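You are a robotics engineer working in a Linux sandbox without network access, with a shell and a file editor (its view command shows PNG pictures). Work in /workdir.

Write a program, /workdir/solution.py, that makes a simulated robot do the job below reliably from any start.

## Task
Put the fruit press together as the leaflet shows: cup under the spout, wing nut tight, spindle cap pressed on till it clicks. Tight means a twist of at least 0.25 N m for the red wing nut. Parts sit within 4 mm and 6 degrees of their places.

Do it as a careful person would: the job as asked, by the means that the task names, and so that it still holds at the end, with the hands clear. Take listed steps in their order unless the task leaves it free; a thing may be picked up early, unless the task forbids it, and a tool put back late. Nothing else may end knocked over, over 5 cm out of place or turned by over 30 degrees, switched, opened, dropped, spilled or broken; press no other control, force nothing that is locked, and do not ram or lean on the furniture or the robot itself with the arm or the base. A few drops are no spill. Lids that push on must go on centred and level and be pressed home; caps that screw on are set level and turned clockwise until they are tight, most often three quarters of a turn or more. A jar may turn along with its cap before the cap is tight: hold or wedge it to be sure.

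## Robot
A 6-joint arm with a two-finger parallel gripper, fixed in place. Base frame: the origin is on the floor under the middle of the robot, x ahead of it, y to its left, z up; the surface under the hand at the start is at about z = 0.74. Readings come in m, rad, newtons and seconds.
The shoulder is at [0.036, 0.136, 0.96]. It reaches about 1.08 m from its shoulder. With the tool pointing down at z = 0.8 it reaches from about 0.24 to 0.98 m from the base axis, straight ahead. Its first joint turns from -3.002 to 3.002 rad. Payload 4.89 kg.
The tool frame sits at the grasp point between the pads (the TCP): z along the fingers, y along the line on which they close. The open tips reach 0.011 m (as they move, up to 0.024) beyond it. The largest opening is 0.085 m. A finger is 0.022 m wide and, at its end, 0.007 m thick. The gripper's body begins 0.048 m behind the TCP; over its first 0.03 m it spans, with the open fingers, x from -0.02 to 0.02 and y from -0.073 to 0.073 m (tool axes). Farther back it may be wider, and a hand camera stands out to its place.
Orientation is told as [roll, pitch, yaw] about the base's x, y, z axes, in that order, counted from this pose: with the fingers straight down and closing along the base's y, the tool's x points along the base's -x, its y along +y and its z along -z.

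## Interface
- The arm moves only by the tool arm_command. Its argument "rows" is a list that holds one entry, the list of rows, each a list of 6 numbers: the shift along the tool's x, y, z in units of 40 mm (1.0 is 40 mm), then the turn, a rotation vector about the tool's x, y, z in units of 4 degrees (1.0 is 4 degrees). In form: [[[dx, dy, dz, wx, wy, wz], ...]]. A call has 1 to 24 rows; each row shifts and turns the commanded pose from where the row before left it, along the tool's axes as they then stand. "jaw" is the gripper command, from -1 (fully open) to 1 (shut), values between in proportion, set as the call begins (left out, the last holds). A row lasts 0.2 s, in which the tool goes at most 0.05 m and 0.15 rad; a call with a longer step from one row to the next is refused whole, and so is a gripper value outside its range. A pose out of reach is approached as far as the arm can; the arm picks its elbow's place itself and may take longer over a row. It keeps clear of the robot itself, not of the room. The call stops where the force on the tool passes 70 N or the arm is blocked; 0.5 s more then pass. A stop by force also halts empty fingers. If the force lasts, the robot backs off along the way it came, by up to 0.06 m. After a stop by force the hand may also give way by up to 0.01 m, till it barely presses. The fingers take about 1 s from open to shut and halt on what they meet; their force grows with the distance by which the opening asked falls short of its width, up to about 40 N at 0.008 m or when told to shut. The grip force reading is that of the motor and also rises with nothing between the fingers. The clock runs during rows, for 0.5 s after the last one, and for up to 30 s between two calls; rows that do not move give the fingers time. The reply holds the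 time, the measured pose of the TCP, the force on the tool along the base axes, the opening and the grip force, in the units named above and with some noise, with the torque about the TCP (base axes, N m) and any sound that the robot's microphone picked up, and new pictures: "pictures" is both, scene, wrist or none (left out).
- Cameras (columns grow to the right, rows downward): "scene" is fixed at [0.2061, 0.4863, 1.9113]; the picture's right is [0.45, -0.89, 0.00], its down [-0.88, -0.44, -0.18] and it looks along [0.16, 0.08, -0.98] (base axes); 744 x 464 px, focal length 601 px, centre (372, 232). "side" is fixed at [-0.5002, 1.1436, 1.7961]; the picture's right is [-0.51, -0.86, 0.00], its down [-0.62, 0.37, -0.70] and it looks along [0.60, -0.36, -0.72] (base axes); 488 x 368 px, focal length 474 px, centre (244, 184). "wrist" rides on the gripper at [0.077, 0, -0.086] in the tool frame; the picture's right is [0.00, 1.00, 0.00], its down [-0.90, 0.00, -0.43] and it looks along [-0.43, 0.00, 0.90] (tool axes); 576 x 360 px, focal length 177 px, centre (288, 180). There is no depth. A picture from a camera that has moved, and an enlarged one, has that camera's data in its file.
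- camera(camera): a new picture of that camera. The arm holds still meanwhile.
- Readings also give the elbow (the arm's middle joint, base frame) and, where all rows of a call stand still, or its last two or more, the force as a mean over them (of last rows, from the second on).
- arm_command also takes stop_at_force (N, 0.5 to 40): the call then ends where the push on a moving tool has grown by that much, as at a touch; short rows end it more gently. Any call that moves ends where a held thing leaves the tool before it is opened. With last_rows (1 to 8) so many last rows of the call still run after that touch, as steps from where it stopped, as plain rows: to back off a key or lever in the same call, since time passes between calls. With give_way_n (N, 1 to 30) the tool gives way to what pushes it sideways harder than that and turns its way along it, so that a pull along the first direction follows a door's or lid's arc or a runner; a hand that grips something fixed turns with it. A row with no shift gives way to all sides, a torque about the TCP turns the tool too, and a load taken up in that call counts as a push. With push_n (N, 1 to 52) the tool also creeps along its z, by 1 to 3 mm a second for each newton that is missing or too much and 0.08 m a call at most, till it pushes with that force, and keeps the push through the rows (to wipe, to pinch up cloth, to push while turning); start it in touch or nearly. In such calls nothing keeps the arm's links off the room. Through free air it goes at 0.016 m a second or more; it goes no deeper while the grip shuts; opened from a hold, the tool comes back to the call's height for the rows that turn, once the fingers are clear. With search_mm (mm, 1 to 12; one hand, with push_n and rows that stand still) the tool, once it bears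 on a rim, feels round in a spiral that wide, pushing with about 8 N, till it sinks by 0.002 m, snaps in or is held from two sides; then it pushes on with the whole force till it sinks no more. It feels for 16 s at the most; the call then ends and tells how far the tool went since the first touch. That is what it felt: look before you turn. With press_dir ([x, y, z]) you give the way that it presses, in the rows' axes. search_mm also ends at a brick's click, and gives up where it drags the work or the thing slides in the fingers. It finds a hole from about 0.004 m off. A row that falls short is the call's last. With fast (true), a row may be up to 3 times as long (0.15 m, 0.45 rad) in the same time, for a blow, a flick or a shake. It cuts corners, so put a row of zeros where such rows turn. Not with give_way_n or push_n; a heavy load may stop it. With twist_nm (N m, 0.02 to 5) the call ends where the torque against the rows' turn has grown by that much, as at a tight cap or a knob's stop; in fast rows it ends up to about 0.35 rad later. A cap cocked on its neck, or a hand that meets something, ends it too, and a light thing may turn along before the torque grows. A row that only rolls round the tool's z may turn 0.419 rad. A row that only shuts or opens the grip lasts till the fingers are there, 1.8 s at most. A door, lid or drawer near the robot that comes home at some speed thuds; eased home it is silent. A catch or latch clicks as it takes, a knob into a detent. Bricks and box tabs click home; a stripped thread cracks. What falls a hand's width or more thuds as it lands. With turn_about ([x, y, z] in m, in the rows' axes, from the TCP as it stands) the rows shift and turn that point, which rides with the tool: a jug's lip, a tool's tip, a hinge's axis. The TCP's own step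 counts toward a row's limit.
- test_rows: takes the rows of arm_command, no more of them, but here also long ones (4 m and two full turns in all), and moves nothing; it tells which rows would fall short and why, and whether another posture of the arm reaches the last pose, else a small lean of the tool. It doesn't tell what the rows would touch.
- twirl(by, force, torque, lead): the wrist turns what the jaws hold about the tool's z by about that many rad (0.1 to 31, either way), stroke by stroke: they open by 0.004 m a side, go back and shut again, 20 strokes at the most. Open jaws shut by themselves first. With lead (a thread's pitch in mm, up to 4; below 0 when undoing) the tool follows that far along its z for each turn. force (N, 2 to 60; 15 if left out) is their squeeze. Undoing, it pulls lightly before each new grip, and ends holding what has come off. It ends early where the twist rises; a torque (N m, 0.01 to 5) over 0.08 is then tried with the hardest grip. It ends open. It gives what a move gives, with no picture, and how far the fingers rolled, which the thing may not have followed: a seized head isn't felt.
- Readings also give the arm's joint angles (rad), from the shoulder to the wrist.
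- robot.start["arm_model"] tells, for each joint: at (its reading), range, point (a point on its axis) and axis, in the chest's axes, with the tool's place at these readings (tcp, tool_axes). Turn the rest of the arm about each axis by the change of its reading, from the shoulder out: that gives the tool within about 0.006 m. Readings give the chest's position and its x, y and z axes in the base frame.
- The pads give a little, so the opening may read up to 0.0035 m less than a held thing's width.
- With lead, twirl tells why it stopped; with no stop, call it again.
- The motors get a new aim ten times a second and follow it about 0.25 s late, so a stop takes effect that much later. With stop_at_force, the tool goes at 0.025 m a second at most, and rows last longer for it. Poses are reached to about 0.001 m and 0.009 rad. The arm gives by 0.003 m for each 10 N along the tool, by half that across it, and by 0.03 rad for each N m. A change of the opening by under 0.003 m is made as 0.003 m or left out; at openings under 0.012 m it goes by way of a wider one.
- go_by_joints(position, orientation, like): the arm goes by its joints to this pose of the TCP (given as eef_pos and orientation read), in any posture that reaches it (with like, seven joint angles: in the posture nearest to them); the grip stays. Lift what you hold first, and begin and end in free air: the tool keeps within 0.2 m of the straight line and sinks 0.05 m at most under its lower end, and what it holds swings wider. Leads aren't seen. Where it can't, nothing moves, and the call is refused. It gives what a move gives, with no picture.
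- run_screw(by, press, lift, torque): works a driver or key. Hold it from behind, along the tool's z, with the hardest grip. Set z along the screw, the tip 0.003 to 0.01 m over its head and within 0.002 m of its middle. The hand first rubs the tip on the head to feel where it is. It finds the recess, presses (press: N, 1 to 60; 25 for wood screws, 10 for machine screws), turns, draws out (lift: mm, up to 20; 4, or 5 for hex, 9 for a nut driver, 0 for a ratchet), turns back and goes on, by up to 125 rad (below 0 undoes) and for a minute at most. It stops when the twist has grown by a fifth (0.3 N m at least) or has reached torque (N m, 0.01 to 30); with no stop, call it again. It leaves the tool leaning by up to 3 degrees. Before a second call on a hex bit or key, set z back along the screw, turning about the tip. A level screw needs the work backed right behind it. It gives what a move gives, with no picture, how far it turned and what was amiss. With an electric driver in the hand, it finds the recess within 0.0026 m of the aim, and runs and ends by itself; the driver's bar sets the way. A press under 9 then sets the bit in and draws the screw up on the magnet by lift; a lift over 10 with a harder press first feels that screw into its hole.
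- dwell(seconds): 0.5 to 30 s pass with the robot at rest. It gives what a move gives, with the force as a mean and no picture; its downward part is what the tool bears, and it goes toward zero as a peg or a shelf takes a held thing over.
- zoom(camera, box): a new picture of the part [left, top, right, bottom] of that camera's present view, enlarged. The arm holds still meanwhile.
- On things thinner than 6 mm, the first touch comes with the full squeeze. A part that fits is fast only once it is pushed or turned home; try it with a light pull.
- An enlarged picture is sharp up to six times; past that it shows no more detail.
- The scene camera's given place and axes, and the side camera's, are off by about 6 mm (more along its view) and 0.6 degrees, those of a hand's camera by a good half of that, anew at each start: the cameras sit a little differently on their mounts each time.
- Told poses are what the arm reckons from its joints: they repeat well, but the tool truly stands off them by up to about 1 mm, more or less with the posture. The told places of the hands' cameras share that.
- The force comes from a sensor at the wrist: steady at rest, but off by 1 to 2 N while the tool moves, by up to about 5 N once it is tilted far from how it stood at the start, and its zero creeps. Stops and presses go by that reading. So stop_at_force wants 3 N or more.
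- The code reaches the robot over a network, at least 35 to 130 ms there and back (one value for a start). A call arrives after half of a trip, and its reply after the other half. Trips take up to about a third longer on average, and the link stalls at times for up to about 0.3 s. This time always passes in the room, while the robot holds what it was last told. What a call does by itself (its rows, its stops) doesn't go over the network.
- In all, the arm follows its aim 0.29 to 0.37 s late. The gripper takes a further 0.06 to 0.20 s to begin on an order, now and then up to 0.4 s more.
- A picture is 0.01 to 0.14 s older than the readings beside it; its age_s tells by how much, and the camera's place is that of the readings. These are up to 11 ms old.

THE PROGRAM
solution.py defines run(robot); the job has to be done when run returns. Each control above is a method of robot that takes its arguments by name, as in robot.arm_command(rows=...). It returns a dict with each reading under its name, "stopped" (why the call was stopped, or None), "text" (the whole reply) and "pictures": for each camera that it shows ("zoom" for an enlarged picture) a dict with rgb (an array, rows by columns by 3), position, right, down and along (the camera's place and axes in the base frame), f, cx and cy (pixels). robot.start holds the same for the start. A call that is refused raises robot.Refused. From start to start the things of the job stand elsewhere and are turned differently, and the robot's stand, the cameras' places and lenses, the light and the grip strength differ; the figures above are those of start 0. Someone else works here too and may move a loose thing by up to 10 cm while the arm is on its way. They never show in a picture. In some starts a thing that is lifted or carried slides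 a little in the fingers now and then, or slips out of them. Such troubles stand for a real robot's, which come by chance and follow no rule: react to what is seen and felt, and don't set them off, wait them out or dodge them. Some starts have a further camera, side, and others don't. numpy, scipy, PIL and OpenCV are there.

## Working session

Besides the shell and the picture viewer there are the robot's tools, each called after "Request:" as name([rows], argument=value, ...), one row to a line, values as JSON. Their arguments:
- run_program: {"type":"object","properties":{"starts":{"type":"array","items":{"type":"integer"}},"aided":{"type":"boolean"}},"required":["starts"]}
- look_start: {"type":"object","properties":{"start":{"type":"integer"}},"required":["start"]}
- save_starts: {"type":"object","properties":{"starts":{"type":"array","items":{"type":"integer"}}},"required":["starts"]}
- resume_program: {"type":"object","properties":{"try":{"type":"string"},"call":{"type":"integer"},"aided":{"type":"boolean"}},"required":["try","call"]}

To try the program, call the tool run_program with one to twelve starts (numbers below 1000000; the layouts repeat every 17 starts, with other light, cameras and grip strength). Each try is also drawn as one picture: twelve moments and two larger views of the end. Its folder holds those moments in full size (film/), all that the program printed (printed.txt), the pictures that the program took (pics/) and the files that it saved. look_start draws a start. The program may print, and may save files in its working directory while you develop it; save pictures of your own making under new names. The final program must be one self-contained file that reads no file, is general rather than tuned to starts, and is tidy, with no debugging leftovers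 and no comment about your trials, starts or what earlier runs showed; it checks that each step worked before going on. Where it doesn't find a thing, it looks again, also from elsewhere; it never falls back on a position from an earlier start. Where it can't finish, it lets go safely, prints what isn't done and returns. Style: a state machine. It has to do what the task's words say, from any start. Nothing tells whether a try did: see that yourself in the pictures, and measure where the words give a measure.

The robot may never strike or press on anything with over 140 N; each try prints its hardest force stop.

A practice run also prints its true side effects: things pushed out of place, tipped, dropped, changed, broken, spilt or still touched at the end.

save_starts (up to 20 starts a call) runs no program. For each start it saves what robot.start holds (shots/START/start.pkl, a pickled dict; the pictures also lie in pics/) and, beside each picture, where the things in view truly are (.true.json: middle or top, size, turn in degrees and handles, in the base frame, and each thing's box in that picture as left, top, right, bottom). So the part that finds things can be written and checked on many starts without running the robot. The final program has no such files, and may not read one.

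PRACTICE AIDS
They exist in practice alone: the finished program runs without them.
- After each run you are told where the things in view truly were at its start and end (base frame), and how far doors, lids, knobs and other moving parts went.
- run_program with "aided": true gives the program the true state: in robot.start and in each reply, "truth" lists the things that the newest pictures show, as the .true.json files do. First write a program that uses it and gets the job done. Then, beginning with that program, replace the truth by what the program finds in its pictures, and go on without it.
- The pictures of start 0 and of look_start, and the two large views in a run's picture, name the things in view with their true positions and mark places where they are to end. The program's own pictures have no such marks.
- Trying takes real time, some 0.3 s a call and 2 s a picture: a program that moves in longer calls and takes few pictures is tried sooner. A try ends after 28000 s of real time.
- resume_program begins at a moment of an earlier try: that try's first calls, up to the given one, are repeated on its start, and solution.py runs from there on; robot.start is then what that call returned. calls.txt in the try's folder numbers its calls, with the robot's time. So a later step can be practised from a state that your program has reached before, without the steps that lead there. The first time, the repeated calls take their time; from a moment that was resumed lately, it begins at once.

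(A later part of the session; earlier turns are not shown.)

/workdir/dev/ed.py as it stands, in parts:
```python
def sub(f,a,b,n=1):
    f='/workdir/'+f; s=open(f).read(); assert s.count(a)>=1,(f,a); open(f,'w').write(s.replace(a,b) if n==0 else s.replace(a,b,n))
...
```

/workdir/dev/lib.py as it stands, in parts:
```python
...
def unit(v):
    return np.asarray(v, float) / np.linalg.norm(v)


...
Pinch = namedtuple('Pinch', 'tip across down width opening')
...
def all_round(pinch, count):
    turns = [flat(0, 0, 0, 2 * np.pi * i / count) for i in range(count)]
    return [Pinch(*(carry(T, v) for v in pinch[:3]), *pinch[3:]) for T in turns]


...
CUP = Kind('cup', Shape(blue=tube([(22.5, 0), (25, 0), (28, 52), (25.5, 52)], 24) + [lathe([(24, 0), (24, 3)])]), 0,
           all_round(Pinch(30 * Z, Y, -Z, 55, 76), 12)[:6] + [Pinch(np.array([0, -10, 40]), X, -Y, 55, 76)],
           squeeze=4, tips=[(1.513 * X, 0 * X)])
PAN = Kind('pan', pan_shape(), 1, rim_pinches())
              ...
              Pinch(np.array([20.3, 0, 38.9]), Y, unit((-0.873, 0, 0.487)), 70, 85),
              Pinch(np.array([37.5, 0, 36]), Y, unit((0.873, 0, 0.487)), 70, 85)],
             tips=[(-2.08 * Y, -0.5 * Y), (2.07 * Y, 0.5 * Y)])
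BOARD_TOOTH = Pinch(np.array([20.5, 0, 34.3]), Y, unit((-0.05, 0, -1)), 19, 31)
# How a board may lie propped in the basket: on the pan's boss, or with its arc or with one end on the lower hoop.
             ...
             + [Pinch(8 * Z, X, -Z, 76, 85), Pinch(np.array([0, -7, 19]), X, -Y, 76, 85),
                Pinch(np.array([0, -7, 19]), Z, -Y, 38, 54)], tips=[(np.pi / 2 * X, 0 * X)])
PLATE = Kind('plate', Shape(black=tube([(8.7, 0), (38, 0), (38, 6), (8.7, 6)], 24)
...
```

```bash
cd /workdir; cat dev/resume.py dev/hooks.py dev/drop.py dev/ed.py dev/meas.py dev/ends.py; ls runs | tail -20
```

```text
# usage: resume.py run call [state] [extra python]  -> builds solution.py that resumes there
import sys,glob,pickle,base64,subprocess
r=sorted(glob.glob(f'/workdir/runs/{sys.argv[1]}*'),key=len)[0]; S=pickle.load(open(r+'/states.pkl','rb')); c=int(sys.argv[2])
d=dict(S[c],calls=c)
s="DEV['resume'] = %r\n"%base64.b64encode(pickle.dumps(d))
if len(sys.argv)>3 and sys.argv[3]: s+="DEV['state'] = %r\n"%sys.argv[3]
if len(sys.argv)>4: s+=sys.argv[4]+'\n'
open('/workdir/dev/_resume.py','w').write(s)
subprocess.run(['/workdir/dev/build.sh','dev/hooks.py','dev/_resume.py']+sys.argv[5:]); print(r,c,d['state'],d['step'])
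# ---- dev hooks
import pickle, time, os, sys, traceback, base64
np.set_printoptions(precision=2, suppress=True, linewidth=200)
DEV = dict(calls=0, n=0, job=None, views=[])
KNOWN = ('time_s', 'eef_pos', 'orientation', 'force', 'mean force', 'wrist_torque', 'grip_width', 'finger_force', 'joint angles', 'elbow', "joints allow a turn about the tool's z of", 'chest position', 'chest axes', 'truth', '')
_log = []
_print = print
def print(*a, **k):
    line = ' '.join(str(x) for x in a); _log.append(line)
    if line.startswith(('Giving', 'Not fitted', 'The press', '!')): _print(line)
def fmt(T): return '[%.1f %.1f %.1f | %.1f %.1f %.1f]' % (*T[:3, 3], *np.degrees(turn_of(T)))
def _wrap_robot(robot):
    class R:
        start = robot.start; Refused = robot.Refused
        def __getattr__(s, n):
            f = getattr(robot, n)
            def g(**k):
                r = f(**k); DEV['calls'] += 1
                if 'truth' in r and r['truth']: DEV['truth'] = r['truth']
                if n in ('zoom', 'camera'): DEV['piccall'] = DEV['calls']
                else:
                    extra = {a: b for a, b in k.items() if a != 'rows'}
                    snd = [l for l in r['text'].split('\n') if l.split(':')[0] not in KNOWN]
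                    snd = [l.replace('the force on the tool changed by as much as was asked', 'touch').replace("; the commanded pose now lies on the row's line, as far along as the tool got", '') for l in snd]
                    if r['stopped'] or snd or (extra and 'fast' not in extra) or DEV.get('verbose'):
                        print('   #%d t%.1f' % (DEV['calls'], r['time_s']), *('%s=%.2f' % x for x in extra.items() if x[0] != 'fast'), 'z%.1f' % (r['eef_pos'][2] * 1e3 - 740), 'F', r['force'], 'M', r['wrist_torque'], 'w%.1f/%.0fN' % (r['grip_width'] * 1e3, r['finger_force']), *snd, 'STOP' if r['stopped'] else '')
                return r
            return g
    return R()
_look = Cameras.look
def look(self, name, points=None):
    v = _look(self, name, points); v.truth = DEV.get('truth'); v.call = DEV['calls']; v.n = DEV['n']; DEV['n'] += 1; v.tool, v.opening = self.arm.tool, self.arm.opening; DEV['views'].append(v); return v
Cameras.look = look
def _overlay(v, things, name):
    DEV['shots'][v.call] = dict(name=name, n=v.n, place=v.place, grey=v.grey, tool=v.tool, opening=v.opening, things=[(t.kind.name, t.place) for t in things], held=[(t.kind.name, t.place) for t in v.screens if t.kind], truth=v.truth)
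_likeness = likeness
def likeness(view, thing, others):
    m = _likeness(view, thing, others); DEV.setdefault('marks', []).append((thing.kind.name if thing.kind else '?', m)); return m
_centre = World.centre
def centre(self, view):
    st = self.first(STAND); p0 = st.place; ok = _centre(self, view); end = Thing(SPINDLE_END, st.place)
    print('   centre %.2f' % Outline(view, end, self.riders(st)).support(), fmt(inverse(p0) @ st.place)); return ok
World.centre = centre
def dump(job, state):
    T = job.world.things + ([job.part] if job.part is not None and job.part not in job.world.things else [])
    ix = lambda t: None if t is None else T.index(t)
    return dict(state=state, things=[(t.kind.name, t.place, ix(t.carrier), t in job.world.things) for t in T], fitted={k: ix(v) for k, v in job.fitted.items()},
                part=ix(job.part), step=job.step and job.step.name, hold=job.hold and (job.hold.tool, tuple(job.hold.pinch), job.hold.pitch), goal=job.goal,
                load=job.load and job.load.place, pinched=job.arm.pinched_to, stepdef=job.step and (job.step.name, job.step.kind.name, job.step.base and job.step.base.name, job.step.place, job.step.hover, job.step.short), corr=job.cameras.corrections, greys=job.cameras.greys, tool=job.arm.tool, bearing=job.bearing,
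                whole={k: {a: (b if a != 'rgb' else b.shape) for a, b in p.items()} for k, p in job.cameras.whole.items()},
                extra={k: v for k, v in vars(job).items() if k in ('calibrated', 'tries', 'turned', 'strokes')}, footprints=job.world.footprints)
def restore(job, d):
    K = {k.name: k for k in globals().values() if isinstance(k, Kind)}
    T = [Thing(K[n].shape, p, K[n]) for n, p, c, _ in d['things']]
    for t, (_, _, c, _) in zip(T, d['things']): t.carrier = None if c is None else T[c]
    job.world.things = [t for t, x in zip(T, d['things']) if x[3]]; job.fitted = {k: T[v] for k, v in d['fitted'].items()}
    job.part = None if d['part'] is None else T[d['part']]; job.step = next((s for s in STEPS if s.name == d['step']), d.get('stepdef') and Step(d['stepdef'][0], K[d['stepdef'][1]], K.get(d['stepdef'][2]), *d['stepdef'][3:])); job.arm.pinched_to = d.get('pinched')
    job.hold = d['hold'] and Hold(d['hold'][0], Pinch(*d['hold'][1]), d['hold'][2]); job.goal = d['goal']
    job.load = None if d['load'] is None else job.part.at(d['load'])
    job.cameras.corrections, job.cameras.greys, job.arm.tool, job.bearing = d['corr'], d['greys'], d['tool'], d['bearing']
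    job.cameras.whole = {k: {**p, 'rgb': np.zeros(p['rgb'], np.uint8)} for k, p in d['whole'].items()}
    vars(job).update(d['extra']); job.world.footprints = d['footprints']
def truth_things(things):
    out = []
    for t in things:
        c = np.array(t['centre']) * 1e3; y = np.radians(t['yaw']); n = t['name']; z = t['foot_top_z'][0] * 1e3
        if n == 'press stand': y -= np.pi / 2; out.append((STAND, flat(*(c - 42 * heading(y))[:2], z, y), t))
        elif 'cup' in n: out.append((CUP, flat(*c[:2], z, y), t))
        elif 'pan' in n: y -= np.pi / 2; out.append((PAN, flat(*(c - 18.5 * heading(y))[:2], z, y), t))
        elif 'cage' in n: out.append((CAGE, flat(*c[:2], z, y + np.pi / 10), t))
        elif n == 'stave': out.append((STAVE, flat(*c[:2], z, y), t))
        elif 'board' in n: y += np.pi / 2; out.append((BOARD, flat(*(c - 28 * heading(y))[:2], z, y), t))
        elif 'block' in n: out.append((BLOCK, flat(*c[:2], z, y + np.pi / 2), t))
    return out
def _versus(job):
    s = ''; T = truth_things(DEV['truth']); L = job.world.all_of(STAND)[:1] + (job.world.all_of(CAGE)[:1] if 'cage' in job.fitted else []) + (job.world.all_of(PAN)[:1] if 'pan' in job.fitted and job.step.kind is BOARD else [])
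    if job.part is not None: L.append(job.part.at(job.arm.tool @ job.load.place) if job.load else job.part)
    for t in L:
        c = [(np.linalg.norm(P[:3, 3] - t.place[:3, 3]), P, d) for k, P, d in T if k is t.kind]
        if c and min(c, key=lambda x: x[0])[0] < 30:
            _, P, d = min(c, key=lambda x: x[0])
            s += ' T%s(%.1f %.1f %.1f %.0f t%s)' % (t.kind.name, *(t.place - P)[:3, 3], np.degrees(wrap(yaw_of(t.place) - yaw_of(P), 2 * np.pi / (t.kind.turns or 1000))), d['tilt'])
    return s
def _name(job): return '' if not job.step else job.step.name or ('^' if job.step.base else '~') + job.step.kind.name
def _traced(job, name):
    f = getattr(Job, name)
    def g():
        DEV['states'][DEV['calls']] = DEV['states'].get(DEV['calls']) or dump(job, name)
        DEV['views'].clear(); DEV['marks'] = []; t0 = time.process_time(); c0 = DEV['calls']
        before = {t: t.place for t in job.world.things}; load = job.load and job.load.place
        try: return f(job)
        except (ValueError, IndexError): print('!' + traceback.format_exc()[-500:]); raise
        finally:
            best = {}
            for k, m in DEV['marks']: best.setdefault(k, []).append(round(m, 2))
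            s = '%s %s #%d-%d cpu%.1f' % (_name(job), name.upper(), c0, DEV['calls'], time.process_time() - t0)
            s += ''.join(' %s:%s' % (k, ','.join('%.2f' % x for x in sorted(v)[::-1][:4])) for k, v in best.items())
            for t in job.world.things:
                if t in before and (t.carrier is None or t is job.part or t.kind is CAGE) and name != 'calibrate':
                    if gap(before[t], t.place)[0] > .02 and not (t.carrier and np.allclose(inverse(before[t.carrier]) @ before[t], inverse(t.carrier.place) @ t.place, atol=1e-3)):
                        s += ' d%s%s' % (t.kind.name, fmt(inverse(before[t]) @ t.place))
            if name == 'choose' and job.hold and job.part: s += ' pitch %.0f tip %s roll %.1f/%.1f' % (np.degrees(job.hold.pitch), job.hold.pinch.tip, posture(job.part.place @ job.hold.tool).roll, posture(job.arm.tool).roll)
            if job.load and load is not None and not np.allclose(load, job.load.place): s += ' slide' + fmt(job.load.place @ inverse(load))
            if name == 'calibrate': s += ' cam' + fmt(job.cameras.corrections['wrist']) + ' stand' + fmt(job.world.all_of(STAND)[0].place)
            if name == 'survey': s += '\n' + '; '.join('%s %.0f %.0f %.0f' % (t.kind.name, *t.place[:2, 3], np.degrees(yaw_of(t.place))) for t in job.world.things if t.kind is not STAVE)
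            if DEV.get('truth') and DEV['views']: s += _versus(job)
            if name != 'tick_off': print(s, flush=True)
            for v in DEV['views']: _overlay(v, job.world.things, '%s %s' % (_name(job), name))
            if DEV.get('stop') and DEV['stop'](job, name): raise SystemExit
    return g
def run(robot):
    DEV['states'] = {}; DEV['shots'] = {}
    r = _wrap_robot(robot)
    if DEV.get('resume'):
        d = pickle.loads(base64.b64decode(DEV['resume'])); DEV['calls'] = d['calls']
        r.start = {**robot.start, 'pictures': {k: {**p, 'rgb': np.zeros(p['rgb'], np.uint8)} for k, p in d['whole'].items()}}
        if 'eef_pos' not in r.start: r.start = {**r.dwell(seconds=0.5), 'pictures': r.start['pictures']}
    job = Job(r)
    for name in STATES: setattr(job, name, _traced(job, name))
    try:
        if DEV.get('resume'):
            restore(job, d); survey = job.survey
            def once(): job.survey = survey; return getattr(job, DEV.get('state') or d['state'])
            job.survey = once
        job.run()
    except SystemExit: pass
    except Exception: print('!' + traceback.format_exc()[-700:])
    finally: open('log.txt', 'w').write('\n'.join(_log) + '\n'); import resource; _print('fitted', len(job.fitted), 'rss', resource.getrusage(resource.RUSAGE_SELF).ru_maxrss // 1024); pickle.dump(DEV['states'], open('states.pkl', 'wb')); pickle.dump(DEV['shots'], open('views.pkl', 'wb'))
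STATES = [n for n in 'abandon survey calibrate choose approach aim grasp carry align shove square level withdraw insert release check tick_off finish drag screw regrip tighten press retrieve inspect recover'.split() if hasattr(Job, n)]
def final_errors(truth):
    T = truth_things(truth); S = [P for k, P, d in T if k is STAND]
    if not S: return 'no stand'
    out = []; st = []
    for k, P, d in T:
        L = inverse(S[0]) @ P
        if k is STAVE:
            e = min(((np.linalg.norm((L - G)[:3, 3]), abs(np.degrees(wrap(yaw_of(L) - yaw_of(G), np.pi)))) for G in (flat(0, 0, 84, i * np.pi / 5) @ flat(62, 0, 0, np.pi / 2) for i in range(10))))
            st.append((*e, d['tilt']))
        elif k is not STAND:
            G = {CUP: flat(124, 0, 16), PAN: flat(0, 0, 80), CAGE: flat(0, 0, 84), BOARD: flat(0, 0, 84), BLOCK: flat(0, 20 * np.sign(L[1, 3]), 120)}[k]
            per = {CUP: 1e-3, PAN: 2 * np.pi, CAGE: np.pi / 5}.get(k, np.pi)
            out.append('%s %.1f/%.0f/%s' % (k.name, np.linalg.norm((L - G)[:3, 3]), np.degrees(wrap(yaw_of(L), per)), d['tilt']))
    return ' '.join(out) + ' staves(%d) %s' % (len(st), st and '%.1f/%.0f/%.0f' % tuple(np.max(st, 0)))
_finish = Job.finish
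def finish(self):
    r = _finish(self)
    if DEV.get('truth'):
        self.cameras.look('scene'); print('!' + final_errors(DEV['truth']))
    return r
Job.finish = finish
_lower = Job.lower
def lower(self, floor, aside):
    h = _lower(self, floor, aside); print('   short %.1f' % h, fmt(aside)); return h
Job.lower = lower
_draw = Job.draw
def draw(self, start, end, pinch):
    w = self.world; L = inverse(w.first(STAND).place) @ w.first(CAGE).place
    print('   draw', (end - start)[:3, 3], 'cage %.1f %.1f %.1f' % (*carry(L, 44 * Z)[:2], np.degrees(wrap(yaw_of(L), np.pi / 5))), final_errors(DEV['truth']) if DEV.get('truth') else ''); return _draw(self, start, end, pinch)
Job.draw = draw
_square = Job.square
def square(self):
    r = _square(self); w = self.world; L = inverse(w.first(STAND).place) @ w.first(CAGE).place
    if r == self.choose: print('   squared cage %.1f %.1f %.1f' % (*carry(L, 44 * Z)[:2], np.degrees(wrap(yaw_of(L), np.pi / 5))), final_errors(DEV['truth']) if DEV.get('truth') else '')
    return r
Job.square = square
# DEV['drops'] = [(kind name, fall height, turn in the part's frame)]: lets the part fall on the way
_carry = Job.carry
def _dropping(self):
    D = DEV.get('drops')
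    if D and D[0][0] == self.part.kind.name and self.step.base and self.step.base is not RACK:
        _, up, turn = D.pop(0); arm = self.arm; things = self.world.things; wide = min(self.hold.pinch.width + 14, 85)
        arm.rise(80); P = arm.tool @ self.load.place; options = []
        for s in (1, -1):
            for yaw in (0, .8, -.8, 1.6, -1.6):
                mid = self.load.at(P).middle
                T = turned(turned(arm.tool, P[:3, :3] @ (s * np.array(turn, float)), mid), yaw * Z, mid)
                if reachable(T) and room(T, wide, things, self.load) > 5:
                    d = 0
                    while room(shifted(T, -(d + 3) * Z), wide, things, self.load) > 4 and self.load.at(shifted(T, -d * Z) @ self.load.place).corners[:, 2].min() > TABLE + up: d += 3
                    options.append((d - 3 * abs(yaw), d, T))
        _, d, T = max(options, key=lambda o: o[0], default=(0, 80, arm.tool))
        arm.move(T); arm.move(shifted(T, -d * Z), speed=80); print('!dropped', self.part.kind.name, len(options), round(self.load.at(arm.tool @ self.load.place).corners[:, 2].min() - TABLE))
        arm.open_to(wide); arm.send([STILL] * 4)
        raise Interrupted('drop')
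    return _carry(self)
Job.carry = _dropping
def sub(f,a,b,n=1):
    f='/workdir/'+f; s=open(f).read(); assert s.count(a)>=1,(f,a); open(f,'w').write(s.replace(a,b) if n==0 else s.replace(a,b,n))
def method(f,name,new,indent='    '):
    """replace a def (to the next def/class/comment at the same or lower indent)"""
    import re
    f='/workdir/'+f; s=open(f).read(); a=s.index('\n'+indent+'def '+name+'(')+1
    m=re.search(r'\n\n+(?=%s(def |@|# )|class |def |# |[A-Z_]+ = )'%indent if indent else r'\n\n+(?=\S)',s[a:]); b=a+m.start() if m else len(s.rstrip('\n'))
    open(f,'w').write(s[:a]+new.strip('\n')+s[b:] if new.strip() else s[:a].rstrip('\n')+s[b:])
G,M,R,V,P,A,W,J=['src/%s.py'%n for n in '10_geometry 20_models 30_robot_model 40_vision 50_planning 60_arm 65_world 70_job'.split()]
# lines: start | stand x y yaw | cup x y z | pan x y z yaw | cage x y z yaw | staves x y yaw ... | board x y z yaw | block x y z yaw   (mm, degrees)
from truth import *
for line in sys.stdin:
    if not line.strip(): continue
    n,S,cup,pan,cage,st,bo,bl=[np.array(p.split(),float) for p in line.split('|')]
    y=np.radians(S[2]-90); F=flat(*(np.r_[S[:2],0]-42*heading(y))[:2],740,y); I=inverse(F); d=lambda p,q:np.linalg.norm(carry(I,p)-q)
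    ang=lambda a,per:abs(wrap(a-S[2],per))
    o='%d cup %.1f pan %.1f/%.0f cage %.1f/%.0f'%(n[0],d(cup,(124,0,42)),d(pan[:3],(18.5,0,91)),ang(pan[3],360),d(cage[:3],(0,0,117)),ang(cage[3],36))
    e=[min((d((x,yy,868),62*heading(i*np.pi/5)+128*Z),ang(a-36*i,180),i) for i in range(10)) for x,yy,a in st.reshape(-1,3)]
    o+=' staves(%d) %.1f/%.0f'%(len({x[2] for x in e}),*np.max(e,0)[:2])
    o+=' board %.1f/%.0f block %.1f/%.0f'%(min(d(bo[:3],(s*28,0,105)) for s in (1,-1)),ang(bo[3],180),min(d(bl[:3],(0,s*20,139)) for s in (1,-1)),ang(bl[3],180))
    print(o)
# last pictures of the tries: the nut's check and the cap's check
from truth import *
ims=[]
for r in sorted(glob.glob('/workdir/runs/'+sys.argv[1]+'_start*')):
    fs=sorted(glob.glob(r+'/pics/*.png'),key=lambda f:int(os.path.basename(f).split('_')[0]))
    for f in (fs[-1],):
        im=cv2.resize(cv2.imread(f),(480,300)); cv2.putText(im,r.split('start')[-1],(4,16),0,.6,(0,255,255),2); ims.append(im)
grid(ims,4,'/workdir/pics/m1.png')
044_start151
044_start152
044_start153
044_start154
044_start155
044_start156
044_start157
044_start163
045_start156
046_start156
047_start156
048_start156
049_start158
049_start159
049_start160
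049_start161
049_start162
049_start164
049_start165
049_start166
```

```bash
cd /workdir/dev; cat > _e.py <<'E'
from ed import *
sub(M,"""                Pinch(np.array([0, -7, 19]), Z, -Y, 38, 54)], tips=[(np.pi / 2 * X, 0 * X)])""",
"""                Pinch(np.array([0, -7, 19]), Z, -Y, 38, 54), Pinch(np.array([-16, 0, 24]), Y, X, 20, 36)],
             tips=[(np.pi / 2 * X, 0 * X), (np.pi / 2 * Y, 0 * X)])""")
E
python3 _e.py; cd ..; tail -60 runs/049_start160/log.txt | cut -c1-220; cat src/40_vision.py | sed -n 250,430p
```

```text
   #387 t743.4 stop_at_force=5.00 z162.9 F [0.9, -0.5, -0.2] M [0.07, 0.15, 0.01] w18.7/19N 
   #389 t745.6 stop_at_force=5.00 z156.4 F [0.5, 0.4, 0.7] M [0.03, 0.07, -0.02] w18.7/20N stopped in row 7: touch STOP
   short 8.1 [0.0 0.0 0.0 | 0.0 0.0 0.0]
   #391 t750.3 stop_at_force=5.00 z144.8 F [0.5, 0.0, 1.5] M [0.08, 0.1, 0.0] w18.7/19N stopped in row 13: touch STOP
   short -3.5 [0.9 0.0 0.0 | 0.0 0.0 0.0]
board 2 INSERT #386-391 cpu0.0 Tstand(0.5 -1.0 -0.2 0 t0) Tcage(-0.4 -0.7 -0.1 0 t0) Tpan(0.4 -0.5 -0.1 -0 t0) Tboard(-0.4 0.6 0.3 1 t0)
   #392 t752.2 jaw=0.46 z144.8 F [0.8, -0.3, 0.5] M [0.07, 0.14, 0.0] w23.2/0N 
board 2 RELEASE #391-393 cpu0.0
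board 2 CHECK #393-395 cpu1.6 board:0.70,0.69,0.67,0.59 dboard[1.1 1.1 -0.1 | -0.3 -0.2 -0.4] Tstand(0.5 -1.0 -0.2 0 t0) Tcage(-0.4 -0.7 -0.1 0 t0) Tpan(0.4 -0.5 -0.1 -0 t0) Tboard(-1.1 -0.8 -0.2 -1 t0)
   centre 0.76 [-0.8 -0.3 0.0 | -0.0 0.0 -0.0]
   squared cage -0.9 1.2 -0.8 cup 0.9/0/0 pan 1.0/0/0 cage 1.5/-1/0 board 1.3/0/0 block 595.1/-11/0 staves(10) 2.3/0/0
board 2 SQUARE #395-397 cpu0.3 cage:0.38 dstand[-0.8 -0.3 0.0 | -0.0 0.0 -0.0] dcage[-0.9 0.3 0.0 | 0.2 0.1 -0.1] Tstand(-0.3 -0.6 -0.2 0 t0) Tcage(-1.2 -0.3 -0.1 0 t0) Tpan(-0.5 -0.2 -0.1 -0 t0) Tboard(-0.5 -0.5 -0.1 -0
block 1 CHOOSE #397-397 cpu0.1 pitch -0 tip [23  0 18] roll 0.9/0.1
   #398 t762.8 jaw=0.34 z270.5 F [0.5, 0.0, 0.2] M [0.02, 0.08, -0.01] w28.0/0N 
block 1 APPROACH #397-400 cpu0.2 block:0.81,0.72 plate:0.00 dblock[3.6 0.1 -0.0 | 0.0 0.0 -0.5] dblock[1.0 -1.7 -0.0 | -0.0 -0.0 0.2] Tstand(-0.3 -0.6 -0.2 0 t0) Tcage(-1.2 -0.3 -0.1 0 t0) Tblock(-1.2 -0.7 -0.0 -0 t0)
   #402 t771.9 stop_at_force=6.00 z88.0 F [1.1, -0.1, 0.6] M [0.01, 0.16, 0.01] w28.0/0N 
block 1 AIM #400-403 cpu0.1 block:0.76 dblock[0.3 0.5 -0.0 | 0.0 0.0 -0.3] Tstand(-0.3 -0.6 -0.2 0 t0) Tcage(-1.2 -0.3 -0.1 0 t0) Tblock(-0.6 -0.7 -0.0 -1 t0)
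   #405 t775.9 stop_at_force=4.00 z42.1 F [0.9, -0.2, 1.3] M [0.02, 0.14, 0.0] w28.0/0N 
   #406 t777.9 jaw=0.70 z42.1 F [1.0, -0.4, 1.3] M [0.09, 0.17, 0.01] w20.0/20N 
block 1 GRASP #403-407 cpu0.0
   centre 0.56 [0.4 -0.5 -0.0 | -0.0 -0.0 -0.0]
block 1 CARRY #407-411 cpu0.3 cage:0.36 dstand[0.4 -0.5 -0.0 | -0.0 -0.0 -0.0] dcage[0.6 -0.5 -0.0 | 0.1 -0.2 -0.2] Tstand(-0.3 -1.3 -0.2 0 t0) Tcage(-0.7 -0.8 -0.1 0 t0) Tblock(-1.3 -0.5 3.8 -0 t2)
block 1 ALIGN #411-415 cpu0.3 slide[1.4 -0.0 0.5 | -0.0 -2.7 -0.0] Tstand(-0.3 -1.3 -0.2 0 t0) Tcage(-0.7 -0.8 -0.1 0 t0) Tblock(-0.3 -0.5 -0.2 -0 t0)
   #416 t797.8 stop_at_force=5.00 z224.9 F [0.5, -0.5, 0.1] M [0.12, 0.08, 0.0] w20.0/19N 
   #418 t803.3 stop_at_force=5.00 z186.2 F [0.8, 0.1, 0.2] M [0.04, 0.14, -0.02] w20.0/19N 
   #420 t807.4 stop_at_force=5.00 z162.7 F [0.8, 0.0, 1.2] M [0.09, 0.11, -0.03] w20.0/20N stopped in row 17: touch STOP
   short 0.4 [0.0 0.0 0.0 | 0.0 0.0 0.0]
block 1 INSERT #415-420 cpu0.0 Tstand(-0.3 -1.3 -0.2 0 t0) Tcage(-0.7 -0.8 -0.1 0 t0) Tblock(-0.0 -1.4 0.3 -0 t0)
   #421 t808.6 jaw=0.44 z162.7 F [0.6, -0.2, 0.5] M [0.06, 0.1, -0.02] w24.0/0N 
block 1 RELEASE #420-422 cpu0.0
block 1 CHECK #422-423 cpu0.5 block:0.75,0.74,0.74,0.74 dblock[0.9 0.5 0.0 | -0.0 0.2 -0.4] Tstand(-0.3 -1.3 -0.2 0 t0) Tcage(-0.7 -0.8 -0.1 0 t0) Tblock(-1.2 -1.2 -0.2 -1 t0)
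block 2 CHOOSE #423-423 cpu0.1 pitch -0 tip [23  0 18] roll -1.1/-1.4
   #424 t812.7 jaw=0.34 z207.7 F [0.5, -0.2, 0.4] M [0.07, 0.09, -0.03] w28.0/0N 
block 2 APPROACH #423-426 cpu0.5 block:0.83 rack:0.84,0.84,0.59,0.29 plate:0.45,0.45,0.45,0.19 dplate[0.4 1.2 -0.0 | -0.0 -0.0 -0.0] dblock[-0.3 0.7 -0.0 | 0.0 0.0 0.4] Tstand(-0.3 -1.3 -0.2 0 t0) Tcage(-0.7 -0.8 -0.1 0 
   #428 t821.2 stop_at_force=6.00 z87.8 F [0.3, -0.1, 0.5] M [0.03, 0.07, -0.01] w28.0/0N 
block 2 AIM #426-429 cpu0.1 block:0.84 dblock[-0.3 0.2 -0.0 | 0.0 0.0 -0.0] Tstand(-0.3 -1.3 -0.2 0 t0) Tcage(-0.7 -0.8 -0.1 0 t0)
   #431 t825.3 stop_at_force=4.00 z42.3 F [0.8, 0.0, 0.6] M [0.03, 0.13, -0.02] w28.0/0N 
   #432 t827.4 jaw=0.70 z42.4 F [0.5, 0.2, 0.7] M [0.02, 0.07, 0.0] w20.0/20N 
block 2 GRASP #429-433 cpu0.0
   #434 t832.2 z282.4 F [0.7, -0.6, 0.2] M [0.1, 0.09, -0.02] w13.2/0N heard: thud stopped in row 11: the held thing left the tool; the commanded pose is now the measured one STOP
block 2 CARRY #433-434 cpu0.0
block 2 RECOVER #434-435 cpu0.0
block 2 RETRIEVE #435-435 cpu0.0
block 2 INSPECT #435-442 cpu8.2 block:0.35,0.33,0.30,0.30 Tstand(-0.3 -1.3 -0.2 0 t0) Tcage(-0.7 -0.8 -0.1 0 t0)
block 2 SURVEY #442-451 cpu7.2 block:0.63,0.63,0.62,0.61
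stand 381 625 -43; rack 760 427 -45; leaflet 586 760 38; plate 532 289 -0; wing nut 343 451 -64; cap 288 512 0; cup 472 541 -73; pan 381 627 -43; cage 381 627 -8; board 381 627 -43; board 381 627 137; block 395 642 137; 
block 2 INSPECT #451-458 cpu8.6 block:0.30,0.30,0.30,0.30 Tstand(-0.3 -1.3 -0.2 0 t0) Tcage(-0.7 -0.8 -0.1 0 t0)
block 2 SURVEY #458-467 cpu7.0 block:0.63,0.60,0.59,0.50
stand 381 625 -43; rack 760 427 -45; leaflet 586 760 38; plate 532 289 -0; wing nut 343 451 -64; cap 288 512 0; cup 472 541 -73; pan 381 627 -43; cage 381 627 -8; board 381 627 -43; board 381 627 137; block 395 642 137; 
block 2 INSPECT #467-474 cpu8.9 block:0.29,0.28,0.28,0.27 Tstand(-0.3 -1.3 -0.2 0 t0) Tcage(-0.7 -0.8 -0.1 0 t0)
block 2 SURVEY #474-483 cpu6.6 block:0.65,0.65,0.64,0.62
stand 381 625 -43; rack 760 427 -45; leaflet 586 760 38; plate 532 289 -0; wing nut 343 451 -64; cap 288 512 0; cup 472 541 -73; pan 381 627 -43; cage 381 627 -8; board 381 627 -43; board 381 627 137; block 395 642 137; 
block 2 INSPECT #483-490 cpu8.1 block:0.35,0.32,0.29,0.29 Tstand(-0.3 -1.3 -0.2 0 t0) Tcage(-0.7 -0.8 -0.1 0 t0)
block 2 SURVEY #490-490 cpu0.0
stand 381 625 -43; rack 760 427 -45; leaflet 586 760 38; plate 532 289 -0; wing nut 343 451 -64; cap 288 512 0; cup 472 541 -73; pan 381 627 -43; cage 381 627 -8; board 381 627 -43; board 381 627 137; block 395 642 137
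Giving up: searched the table too often.
block 2 ABANDON #490-490 cpu0.0
Not fitted: block 2, plate, wing nut, cap.
!cup 0.9/0/0 pan 1.0/0/0 cage 1.5/-1/0 board 1.3/0/0 block 1.7/0/0 staves(10) 2.3/0/0
block 2 FINISH #490-492 cpu0.1 Tstand(-0.3 -1.3 -0.2 0 t0) Tcage(-0.7 -0.8 -0.1 0 t0)
        best = steps[np.argmax(merit - 1e-4 * np.linalg.norm(grid, axis=1))]
        thing.place = thing.place @ thing.pivot @ pose(best[:3], best[3:]) @ inverse(thing.pivot)
        spacing /= 3


def surface(view, thing, others=(), most=60):
    """Points on the thing's visible surface, and the names of their colours."""
    corners = view.project(thing.corners).clip(0, view.size)
    pixels = np.stack(np.meshgrid(*np.linspace(corners.min(0), corners.max(0), most).T), -1).reshape(-1, 2)
    rays = view.rays(pixels)
    depth, _, solid = thing.cast(view.eye, rays)
    hit = (solid >= 0) & np.isin(thing.shape.colours[solid], list(COLOURS))
    points, names = view.eye + rays[hit] * depth[hit, None], thing.shape.colours[solid[hit]]
    seen = view.unhidden(points, [other for other in others if other is not thing])
    return points[seen], names[seen]


def colour_share(view, thing, others=()):
    """The share of the thing's visible surface that has the right colour."""
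    points, names = surface(view, thing, others, 30)
    right = [sample(view.colour(name, 0.5), view.project(points[names == name])).sum() for name in set(names)]
    return sum(right) / max(len(points), 1)


def marks_from_above(thing, step):
    """What the thing shows from straight above: per channel, points about its middle and their values."""
    size = int(2 * thing.shape.radius / step) + 4
    above = dict(position=(thing.middle + 1e4 * Z) / 1000, right=X, down=-Y, along=-Z, f=1e4 / step,
                 cx=size / 2 + 4, cy=size / 2 + 4, rgb=np.zeros((size + 8, size + 8, 3)))
    view = View(above, np.eye(4), 0)
    points, names = surface(view, thing)
    counts = Counter(names)
    marks = {name: (points[names == name], np.full(count, 1 / count / len(counts))) for name, count in counts.items()}
    outline = Outline(view, thing, spacing=0.7)
    along = outline.tangents @ thing.place[:3, :3].T @ (1, 1j, 0)
    marks['edge'] = carry(thing.place, outline.points), along ** 2 / len(along)
    return {name: (points - thing.middle * (1, 1, 0), values) for name, (points, values) in marks.items()}


def guesses(view, thing, known, area, step, count):
    """The places in an area (centre, radius) where the view's colours and edges best resemble the thing's."""
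    half = int(thing.shape.radius / step) + 2
    cells = int(area[1] / step) + half
    offsets = np.arange(-cells, cells + 1) * step
    ground = np.stack(np.meshgrid(area[0][0] + offsets, area[0][1] + offsets, [0]), -1)[:, :, 0]
    unexplained = 1 - view.cover(known)
    blur = step * view.focal / np.linalg.norm(view.eye - (*area[0][:2], TABLE)) / 2

    def plan(name, height):
        pixels = view.project(ground + height * Z)
        if name != 'edge':
            image = sample(view.colour(name) * unexplained, pixels)
            return image - 0.8 * cv2.GaussianBlur(image, (0, 0), half / 3)
        edges = sample(view.edges(blur) * unexplained[..., None], pixels) @ (1, 1j)
        x_axis = np.gradient(pixels, axis=1) @ (1, 1j)
        return max(1, blur) * edges * np.exp(-2j * np.angle(x_axis))

    turns = thing.kind.turns if tilt_of(thing.place) < 0.3 else 1
    yaws = wrap(np.arange(0, 40, turns or 40) * np.pi / 20) / (turns or 1)
    if thing.kind is LEAFLET:
        yaws = np.arctan2(area[0][1], area[0][0]) + np.linspace(-0.9, 0.9, 29)
    merit = np.zeros((len(yaws),) + ground.shape[:2], np.float32)
    for name, (points, values) in marks_from_above(thing, step).items():
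        levels = np.round(points[:, 2] / (4 * step))
        for level in set(levels):
            image, layer = plan(name, points[levels == level, 2].mean()), levels == level
            for i, yaw in enumerate(yaws):
                column, row, _ = np.round(carry(flat(0, 0, 0, yaw), points[layer]) / step + half).astype(int).T
                kernel = np.zeros((2 * half + 1,) * 2, complex)
                np.add.at(kernel, (row, column), values[layer] * np.exp(2j * yaw * (name == 'edge')))
                merit[i] += cv2.filter2D(np.float32(image.real), -1, kernel.real)
                if name == 'edge':
                    merit[i] -= cv2.filter2D(np.float32(image.imag), -1, kernel.imag)

    merit *= np.hypot(*np.meshgrid(offsets, offsets)) < area[1]
    found = []
    while len(found) < count and merit.max() > 0.15:
        i, row, column = np.unravel_index(merit.argmax(), merit.shape)
        found.append(flat(*ground[row, column, :2], 0, yaws[i]) @ shifted(thing.place, -thing.middle * (1, 1, 0)))
        apart = abs(np.arange(len(yaws)) - i)
        merit[np.ix_(np.minimum(apart, len(yaws) - apart) <= len(yaws) // 8,
                     abs(offsets - offsets[row]) < half * step / 2, abs(offsets - offsets[column]) < half * step / 2)] = 0
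    return found


def likeness(view, thing, others):
    """From 0 to 1, how well the view bears out that the thing is at its place."""
    outline = Outline(view, thing, others)
    return outline.support() * np.sqrt(colour_share(view, thing, others)) * min(1, 2 * outline.seen)


def refined(view, thing, others, play, span, coarse=()):
    """A copy of the thing, fitted to the view within a span of its place, with its likeness."""
    trial = copy.copy(thing)
    settle(trial, view, others, play, span)
    fit([trial], [view], others, play, (*coarse, 1.5, 1, 0.7, 0.5))
    if not thing.kind.turns:
        trial.place = trial.place @ flat(0, 0, 0, -yaw_of(inverse(thing.place) @ trial.place))
    return Sighting(likeness(view, trial, others), trial)


def in_hand(view, part, tool, opening):
    """The likeliest sighting of a held part, which may have slid down between the pads or turned on them."""
    def sighting(place, reaches):
        held = Thing(crosswise, place)
        held.pivot = inverse(part.place) @ pads
        fit([held], [view], (), Play(np.array([creep, 0.3, 3, sway, 0.06, sway]), []), reaches)
        mark = Outline(view, held).support() * sample(view.tint, view.project(carry(held.place, face))).mean() ** 2
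        slide = held.place @ held.pivot
        doubt = np.linalg.norm((slide - pads)[:3, 3] * (0.025, 0.025, 0.005)) + 0.5 * gap(pads, slide)[1]
        return Sighting(mark - doubt, part.at(held.place))

    view, face = view.tinted(part), carry(inverse(part.place), surface(view, part)[0])
    pads, across = tool @ pose((fingertip(opening) - 8) * Z), part.place[:3, :3].T @ tool[:3, 1]
    crosswise, sway = part.shape.with_edges_along(across), np.ptp(part.shape.corners @ across) / 4000
    creep = 0.6 if part.kind is BLOCK else 2
    turns = [turn * Y for turn in (0, -0.04, 0.04, -0.08, 0.08)] + [sway * way for way in (X, -X, Z, -Z) if sway > 0.02]
    starts = [shifted(pads @ pose(turn=turn) @ inverse(pads) @ part.place, -down * Z)
              for down in (0, 3, 6, 9) for turn in turns]
    best = likeliest([sighting(place, (2.5, 2, 1.5, 1, 0.7, 0.5)) for place in starts])
    return likeliest([best, sighting(best.thing.place, (4, 3, 2, 1.5, 1, 0.7, 0.5))])


def let_down(view, part, others, play, height):
    """The likeliest sighting of a part that was let go at its place, but may be caught up to so high, or aslant."""
    seated = likeliest([refined(view, part, others, play, 0)]
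                       + [refined(view, part.at(part.place @ start), others, play, 4) for start in play.starts])
    if not height:
        return seated
    starts = [pose(up * Z, 0.09 * way) for up in np.arange(2, height, 5) for way in (0 * X, X, -X, Y, -Y)]
    sightings = [refined(view, part.at(part.place @ start), others, ANY_WAY, 4) for start in starts]
    if part.kind is BOARD:
        sightings += [refined(view, part.at(part.place @ prop), others, PROPPED, 6, (6, 4, 3, 2)) for prop in BOARD_PROPS]
    mark, caught = likeliest(sightings)
    offset = inverse(part.place) @ caught.place
    unseated = offset[2, 3] > 3.5 or tilt_of(offset) > 0.06
    doubt = 0.1 if part.kind is BOARD else 0.17
    return Sighting(mark, caught) if unseated and mark - doubt > seated.mark else seated


def detect(view, thing, known, area, count=5):
    """Sightings of a resting thing wherever in the area the view may show it."""
    step = max(2.0, thing.shape.radius / 25)
    return [refined(view, thing.at(place), known, ON_TABLE, max(1.5 * step, 0.08 * thing.shape.radius))
            for place in guesses(view, thing, known, area, step, count)]


def fallen(views, part, others, area):
    """The likeliest sighting, in views from several sides, of a part that lies on the table or propped on something."""
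    def sighting(place, play=PROPPED, reaches=(8, 6, 4, 3, 2, 1.5, 1, 0.7, 0.5)):
        trial = part.at(place)
        fit([trial], views, twins, play, reaches)
        touch = min([trial.corners[:, 2].min() - TABLE] + [trial.apart(other, 5) for other in others])
        marks = sorted(likeness(view, trial, others) for view in views) if -2.5 < touch < 4 else [0]
        askew = trial.place[2, :3] @ part.kind.rests[trial.lie][2, :3] < 0.995
        return Sighting(np.mean(marks[-2:]) - 0.08 * askew, trial)

    def seeds(height, known):
        found = [(seen, view.eye) for view in views for rest in part.kind.rests
                 for seen in detect(view, part.at(shifted(rest, height * Z)), known, area)]
        return sorted(found, key=lambda seed: -seed[0].mark)

    hues = next(hues for hues in LOOKALIKES if part.shape.colours[0] in hues)
    twins, found = [other for other in others if other.shape.colours[0] in hues], seeds(0, others)[:8]
    level = likeliest([Sighting(0, part)]
                      + [sighting(seen.thing.place, ON_TABLE, (2, 1.5, 1, 0.7, 0.5)) for seen, _ in found])
    if level.mark > SURE and all(level.thing.apart(other, 3) >= 3 for other in others):
        return level
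    starts = []
    for (_, seen), eye in found[:2] + seeds(20, twins)[:4]:
        ray = (eye - seen.middle) / (eye - seen.middle)[2]
        starts += [shifted(turned(seen.place, 0.3 * way, seen.middle), (TABLE + up - seen.corners[:, 2].min()) * ray)
                   for up in (6, 16, 28) for way in (0 * X, X, -X, Y, -Y)]
    propped = likeliest([level] + [sighting(place) for place in starts])
    lies = [part.at(flat(0, 0, 0, yaw) @ rest) for rest in part.kind.rests for yaw in np.arange(8) * np.pi / 4]
    propped = likeliest([propped] + [sighting(shifted(lie.place, propped.thing.middle - lie.middle)) for lie in lies])
    return propped if propped.mark > level.mark + 0.05 else level


def likeliest(sightings):
    return max(sightings, key=lambda sighting: sighting.mark)
```

```bash
cd /workdir/dev; cat > _e.py <<'E'
from ed import *
sub(M,"""           all_round(Pinch(30 * Z, Y, -Z, 55, 76), 12)[:6] + [Pinch(np.array([0, -10, 40]), X, -Y, 55, 76)],
           squeeze=4, tips=[(1.513 * X, 0 * X)])""",
"""           all_round(Pinch(30 * Z, Y, -Z, 55, 76), 12)[:6] + all_round(Pinch(26 * Z, Y, Z, 52.5, 76), 12)[:6]
           + [Pinch(np.array([0, -10, 40]), X, -Y, 55, 76)], squeeze=4, tips=[(1.513 * X, 0 * X), (np.pi * X, 1.513 * X)])""")
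sub(M,"""              Pinch(np.array([37.5, 0, 36]), Y, unit((0.873, 0, 0.487)), 70, 85)],
             tips=[(-2.08 * Y, -0.5 * Y), (2.07 * Y, 0.5 * Y)])""",
"""              Pinch(np.array([37.5, 0, 36]), Y, unit((0.873, 0, 0.487)), 70, 85)]
             + [Pinch(np.array([26.5, -20, 19]), X, Z, 48, 66)],
             tips=[(-2.08 * Y, -0.5 * Y), (2.07 * Y, 0.5 * Y), (np.pi * X, -1.15 * X)])""")
E
python3 _e.py; cat truth.py; cat ../src/30_robot_model.py; cat sim.py | head -60
```

```text
import json,pickle,numpy as np,sys
sys.path.insert(0,'/workdir/dev')
from lib import *
np.set_printoptions(precision=2,suppress=True,linewidth=170)
def truth_things(things):
    out=[]
    for t in things:
        c=np.array(t['centre'])*1e3; y=np.radians(t['yaw']); n=t['name']; z=t['foot_top_z'][0]*1e3
        if n=='press stand': y-=np.pi/2; out.append((STAND,flat(*(c-42*heading(y))[:2],z,y)))
        elif 'cup' in n: out.append((CUP,flat(*c[:2],z,y)))
        elif 'pan' in n: y-=np.pi/2; out.append((PAN,flat(*(c-18.5*heading(y))[:2],z,y)))
        elif 'cage' in n: out.append((CAGE,flat(*c[:2],z,y+np.pi/10)))
        elif n=='stave': out.append((STAVE,flat(*c[:2],z,y)))
        elif 'board' in n: y+=np.pi/2; out.append((BOARD,flat(*(c-28*heading(y))[:2],z,y)))
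        elif 'block' in n: out.append((BLOCK,flat(*c[:2],z,y+np.pi/2)))
    st=[T for k,T in out if k is STAVE]
    if len(st)==10: out.append((RACK,flat(*np.mean([T[:2,3] for T in st],0),740,yaw_of(st[0]))))
    return out
def layout(n):
    return truth_things(json.load(open(f'/workdir/shots/{n%17}/pics/000_scene.true.json'))['things'])
def grid(ims,cols,out):
    h=max(i.shape[0] for i in ims); w=max(i.shape[1] for i in ims); o=[]
    for i in ims:
        c=np.zeros((h,w,3),np.uint8); c[:i.shape[0],:i.shape[1]]=i; o.append(c)
    while len(o)%cols: o.append(np.zeros((h,w,3),np.uint8))
    cv2.imwrite(out,np.vstack([np.hstack(o[k:k+cols]) for k in range(0,len(o),cols)]))
def overlay(view,things,scale=1,step=None,colour=(0,255,0)):
    im=cv2.resize(view.rgb[:,:,::-1].astype(np.uint8),None,fx=scale,fy=scale,interpolation=cv2.INTER_CUBIC)
    for t in things:
        o=Outline(view,t,things)
        for u,v in (o.pixels()[0]+.5)*scale: im[int(v),int(u)]=colour
    return im
import glob,os
def rundir(r):
    return sorted(glob.glob(f'/workdir/runs/{r}*'),key=len)[0] if not os.path.isdir(str(r)) else r
def pic(r,call,name='*'):
    f=glob.glob(f'{rundir(r)}/pics/{call:03d}_{name}.png')[0]
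    d=json.load(open(f[:-4]+'.json')); d['rgb']=cv2.imread(f)[:,:,::-1].copy(); return d
def state(r,call):
    S=pickle.load(open(rundir(r)+'/states.pkl','rb')); k=max(c for c in S if c<=call); return S[k]
def world(d):
    K={k.name:k for k in globals().values() if isinstance(k,Kind)}
    T=[Thing(K[n].shape,p,K[n]) for n,p,c,_ in d['things']]
    for t,(_,_,c,_) in zip(T,d['things']): t.carrier=None if c is None else T[c]
    return T
KINDS={k.name:k for k in list(globals().values()) if isinstance(k,Kind)}
def shot(r,call):
    """view (as the program had it), things, held"""
    d=pickle.load(open(rundir(r)+'/views.pkl','rb'))[call]
    fs=[f for f in sorted(glob.glob(rundir(r)+'/pics/*.png'),key=lambda f:int(os.path.basename(f).split('_')[0])) if not os.path.basename(f).startswith('000')]
    n=max(x['n'] for x in pickle.load(open(rundir(r)+'/views.pkl','rb')).values())+1
    f=fs[len(fs)-n+d['n']]
    p=json.load(open(f[:-4]+'.json')); p['rgb']=cv2.imread(f)[:,:,::-1].copy()
    v=View(p,inverse(camera_pose(p))@d['place'],d['grey'],[hand_at(d['tool'],d['opening'])]); v.d=d; v.pic=p
    mk=lambda L:[Thing(KINDS[n].shape,T,KINDS[n]) for n,T in L]
    return v,mk(d['things']),mk(d['held'])
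def drawn(v,things,held=(),scale=1.5,dots=True):
    im=cv2.resize(v.rgb[:,:,::-1].astype(np.uint8),None,fx=scale,fy=scale,interpolation=cv2.INTER_CUBIC); A=list(things)+list(held)
    for t in A if dots else ():
        if not v.shows(v.project(t.corners)).any(): continue
        o=Outline(v,t,A,most=200,spacing=6)
        for u,w in (o.pixels()[0]+.5)*scale-.5: im[int(w):int(w)+2,int(u):int(u)+2]=(0,255,255) if t in held else (0,255,0)
    return im
def job_at(r,call=10**6):
    """a Job with the state of that moment, without a robot"""
    import types
    d=state(r,call); j=Job.__new__(Job); j.world=World(); T=world(d)
    j.world.things=[t for t,x in zip(T,d['things']) if x[3]]; j.fitted={k:T[v] for k,v in d['fitted'].items()}
    j.part=None if d['part'] is None else T[d['part']]; j.step=next((s for s in STEPS if s.name==d['step']),None)
    j.hold=d['hold'] and Hold(d['hold'][0],Pinch(*d['hold'][1]),d['hold'][2]); j.goal=d['goal']; j.load=None if d['load'] is None else j.part.at(d['load'])
    j.bearing=d['bearing']; j.world.footprints=d['footprints']; j.tries=Counter(); j.d=d
    return j
# ---------------------------------------------------------------- the robot's build

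SHOULDER = np.array([60.0, 0.0, 960.0])
UPPER_ARM, FOREARM, SIDE_OFFSET, WRIST_LINK, TOOL_LENGTH = 425.0, 392.0, 134.0, 100.0, 242.0
WRIST_RADIUS, FOREARM_RADIUS = 54.0, 72.0
REACH = 811.0
ROLL_RANGE = 2.95
FULL_OPENING = 85.3
CAMERA_MOUNT = pose((76.7, 0, -86.0), (0, -np.arcsin(0.4303), 0)) @ flat(0, 0, 0, np.pi / 2)

Posture = namedtuple('Posture', 'swing stretch roll joints')


def posture(tool):
    """The arm for a tool pose: first joint, distance from shoulder to wrist, last joint, and where the joints lie."""
    wrist = tool[:3, 3] - TOOL_LENGTH * tool[:3, 2] - SHOULDER
    swing = np.arctan2(wrist[1], wrist[0]) - np.arcsin(SIDE_OFFSET / max(np.hypot(*wrist[:2]), SIDE_OFFSET))
    side = heading(swing + np.pi / 2)
    back = unit(np.cross(side, tool[:3, 2]))
    knuckle = wrist + WRIST_LINK * back
    end = knuckle - SIDE_OFFSET * side
    stretch = np.linalg.norm(end)
    along = min((UPPER_ARM ** 2 - FOREARM ** 2 + stretch ** 2) / (2 * stretch), UPPER_ARM)
    elbow = (along * end + np.sqrt(UPPER_ARM ** 2 - along ** 2) * np.cross(end, side)) / stretch
    roll = -np.arctan2(np.cross(tool[:3, 0], back) @ tool[:3, 2], tool[:3, 0] @ back)
    return Posture(swing, stretch, roll, SHOULDER + np.array([wrist + 90 * tool[:3, 2], wrist, knuckle, end, elbow]))


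def reachable(tool):
    arm = posture(tool)
    return 300 < arm.stretch < REACH and abs(arm.roll) < ROLL_RANGE and tool[2, 2] < -0.4


def drawn_in(tool):
    """The pose, moved toward the robot as far as it takes to reach it."""
    for _ in range(100):
        arm = posture(tool)
        if arm.stretch < REACH:
            break
        tool = shifted(tool, -4 * heading(arm.swing))
    return tool


def fingertip(opening):
    """How far the fingers' ends lie beyond the TCP."""
    return np.sqrt(57.5 ** 2 - (37 - (FULL_OPENING - opening) / 2) ** 2) - 33


@functools.lru_cache(maxsize=None)
def hand_shape(opening):
    half, tip = opening / 2, fingertip(opening)

    def link(first, last, radius, depths):
        return [(side * depth, y + radius * np.cos(a), z + radius * np.sin(a)) for side in (-1, 1)
                for (y, z), depth in zip((first, last), depths) for a in (np.arange(8) + 0.5) * np.pi / 4]

    pad = [(side * x, y, z) for side in (-1, 1) for y in (half, half + 6.6)
           for x, z in ((11, tip - 37.5), (11, tip - 2.5), (8.5, tip))]
    joint, pin = (half + 8.3, tip - 44.5), (half + 26, tip - 50.5)
    finger = [pad, box((-7.3, 7.3), (half + 6.6, half + 13.8), (tip - 38, tip - 6)), link(joint, pin, 6, (7.5, 7.5)),
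              link(joint, (13.2, -77.5), 6, (13.5, 20)), link(pin, (61, tip - 94 - opening / 15), 6, (13, 13))]
    body = [np.vstack([box((-12, 12), (-22, 22), (-49,)), box((-24, 24), (-42, 42), (-83, -100))]),
            lathe([(38, -95), (38, -150)], 12), box((-54, -32), (-17, 17), (-121, -82))]
    stalk = [box((30, 95), (-13, 13), (-125, -88))]
    return Shape(black=around(finger, 2) + body, camera=stalk)
# offline plan simulator: python3 sim.py [seeds]
from truth import *
import time
RUNS={0:'016_start0',1:'016_start1',2:'000_layout2',3:'016_start3',4:'013_start4',5:'000_layout5',6:'018_start40',7:'018_start41',8:'016_start8',9:'018_start43',10:'018_start44',11:'018_start45',12:'018_start46',13:'018_start47',14:'016_start14',15:'016_start15',16:'016_start16'}
def first_job(n):
    S=pickle.load(open(rundir(RUNS[n])+'/states.pkl','rb'))
    cs=[c for c in sorted(S) if S[c]['state']=='choose'] or [c for c in sorted(S) if S[c]['state']=='calibrate']
    j=job_at(RUNS[n],cs[0]); j.fitted={}; j.part=j.step=None; return j
def displace(j,part,rng):
    table=cv2.convexHull(np.float32(j.world.footprints)); R=j.world.riders(part)
    for _ in range(200):
        T=turned(shifted(part.place,rng.uniform(50,100)*heading(rng.uniform(0,6.3))),rng.uniform(-.5,.5)*Z,part.middle); t=part.at(T)
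        if all(t.apart(o,16)>12 for o in j.world.without(part,*R)) and cv2.pointPolygonTest(table,t.middle[:2],True)>-10: j.world.put(part,T); return True
FALL=os.environ.get('FALL')
def fall(j,part,rng):
    table=cv2.convexHull(np.float32(j.world.footprints))
    rest=part.kind.rests[rng.integers(1,len(part.kind.rests))]; j.victim=part
    for k in range(2000):
        T=flat(*(part.middle+rng.uniform(0,85+k/20)*heading(rng.uniform(0,6.3)))[:2],0,rng.uniform(0,6.3))@rest; t=part.at(T)
        if all(t.apart(o,4)>0 for o in j.world.without(part)) and cv2.pointPolygonTest(table,t.middle[:2],True)>-10: part.place,part.carrier=T,None; return
def simulate(n,seed=None):
    j=first_job(n); w=j.world; out=[]; rng=np.random.default_rng(seed); worst=0
    victim=None if seed is None else rng.choice([t for t in w.things if t.carrier is None and t.kind is not LEAFLET])
    if FALL: victim=None; falls=rng.integers(dict(cup=1,stave=10,board=2,block=2)[FALL])*(2 if FALL=='board' else 1)
    if os.environ.get('STAND'): victim=w.first(STAND)
    for it in range(60):
        t0=time.process_time()
        try: s=j.choose()
        except GiveUp as e: out.append('GIVEUP '+str(e)); break
        worst=max(worst,time.process_time()-t0)
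        if s==j.finish: out.append('ok'); break
        if s in (j.survey,j.inspect): out.append('NOPLAN '+j.part.kind.name); break
        j.tries['went for the part']+=1
        if victim is not None and (j.part.bottom is victim or victim.kind is STAND):
            displace(j,victim,rng); out.append('*%s@%.0f*'%(victim.kind.name,reach_of(victim.middle))); victim=None; continue
        if FALL and j.part.kind.name==FALL and falls>=0 and j.step.base is not RACK and j.step.base:
            falls-=1
            if falls<0: fall(j,j.part,rng); out.append('*fell@%.0f*'%reach_of(j.part.middle)); continue
        st,p=j.step,j.part; lean=np.degrees(j.hold.pitch)
        fr=room(p.place@j.hold.tool,j.hold.pinch.opening,w.without(p)); gr=room(j.seat()@j.goal@j.hold.tool,j.hold.pinch.width+LET_GO,w.without(p))
        if (falls<0 and p is j.victim if FALL else seed is None or not st.name and not st.base or abs(lean)>1):
            if st.kind is not STAVE or abs(lean)>1 or j.hold.pinch.width>10: out.append('%s%s%s(%.0f/%.0f%s)'%('' if st.name else '~' if not st.base else '^',st.kind.name[:5],' L%.0f'%lean if abs(lean)>1 else '',fr,gr,' w70' if j.hold.pinch.width==70 else ''))
        w.put(p,j.home())
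        if 0.1<tilt_of(p.place)<0.9: p.place=flat(*p.middle[:2],0,yaw_of(p.place))@p.kind.rests[0]
        pass; p.carrier=st.base and w.first(st.base)
        if st.name: j.tick_off()
        if FALL and falls<0 and st.name and p is j.victim: out.append('ok'); break
    print(n,seed,' '.join(out),'cpu%.0f'%worst,flush=True)
if __name__=='__main__':
    for n in (eval(sys.argv[1]) if len(sys.argv)>1 else range(17)):
        for seed in (eval(sys.argv[2]) if len(sys.argv)>2 else [None]): simulate(n,seed if seed is None else 100*n+seed)
```

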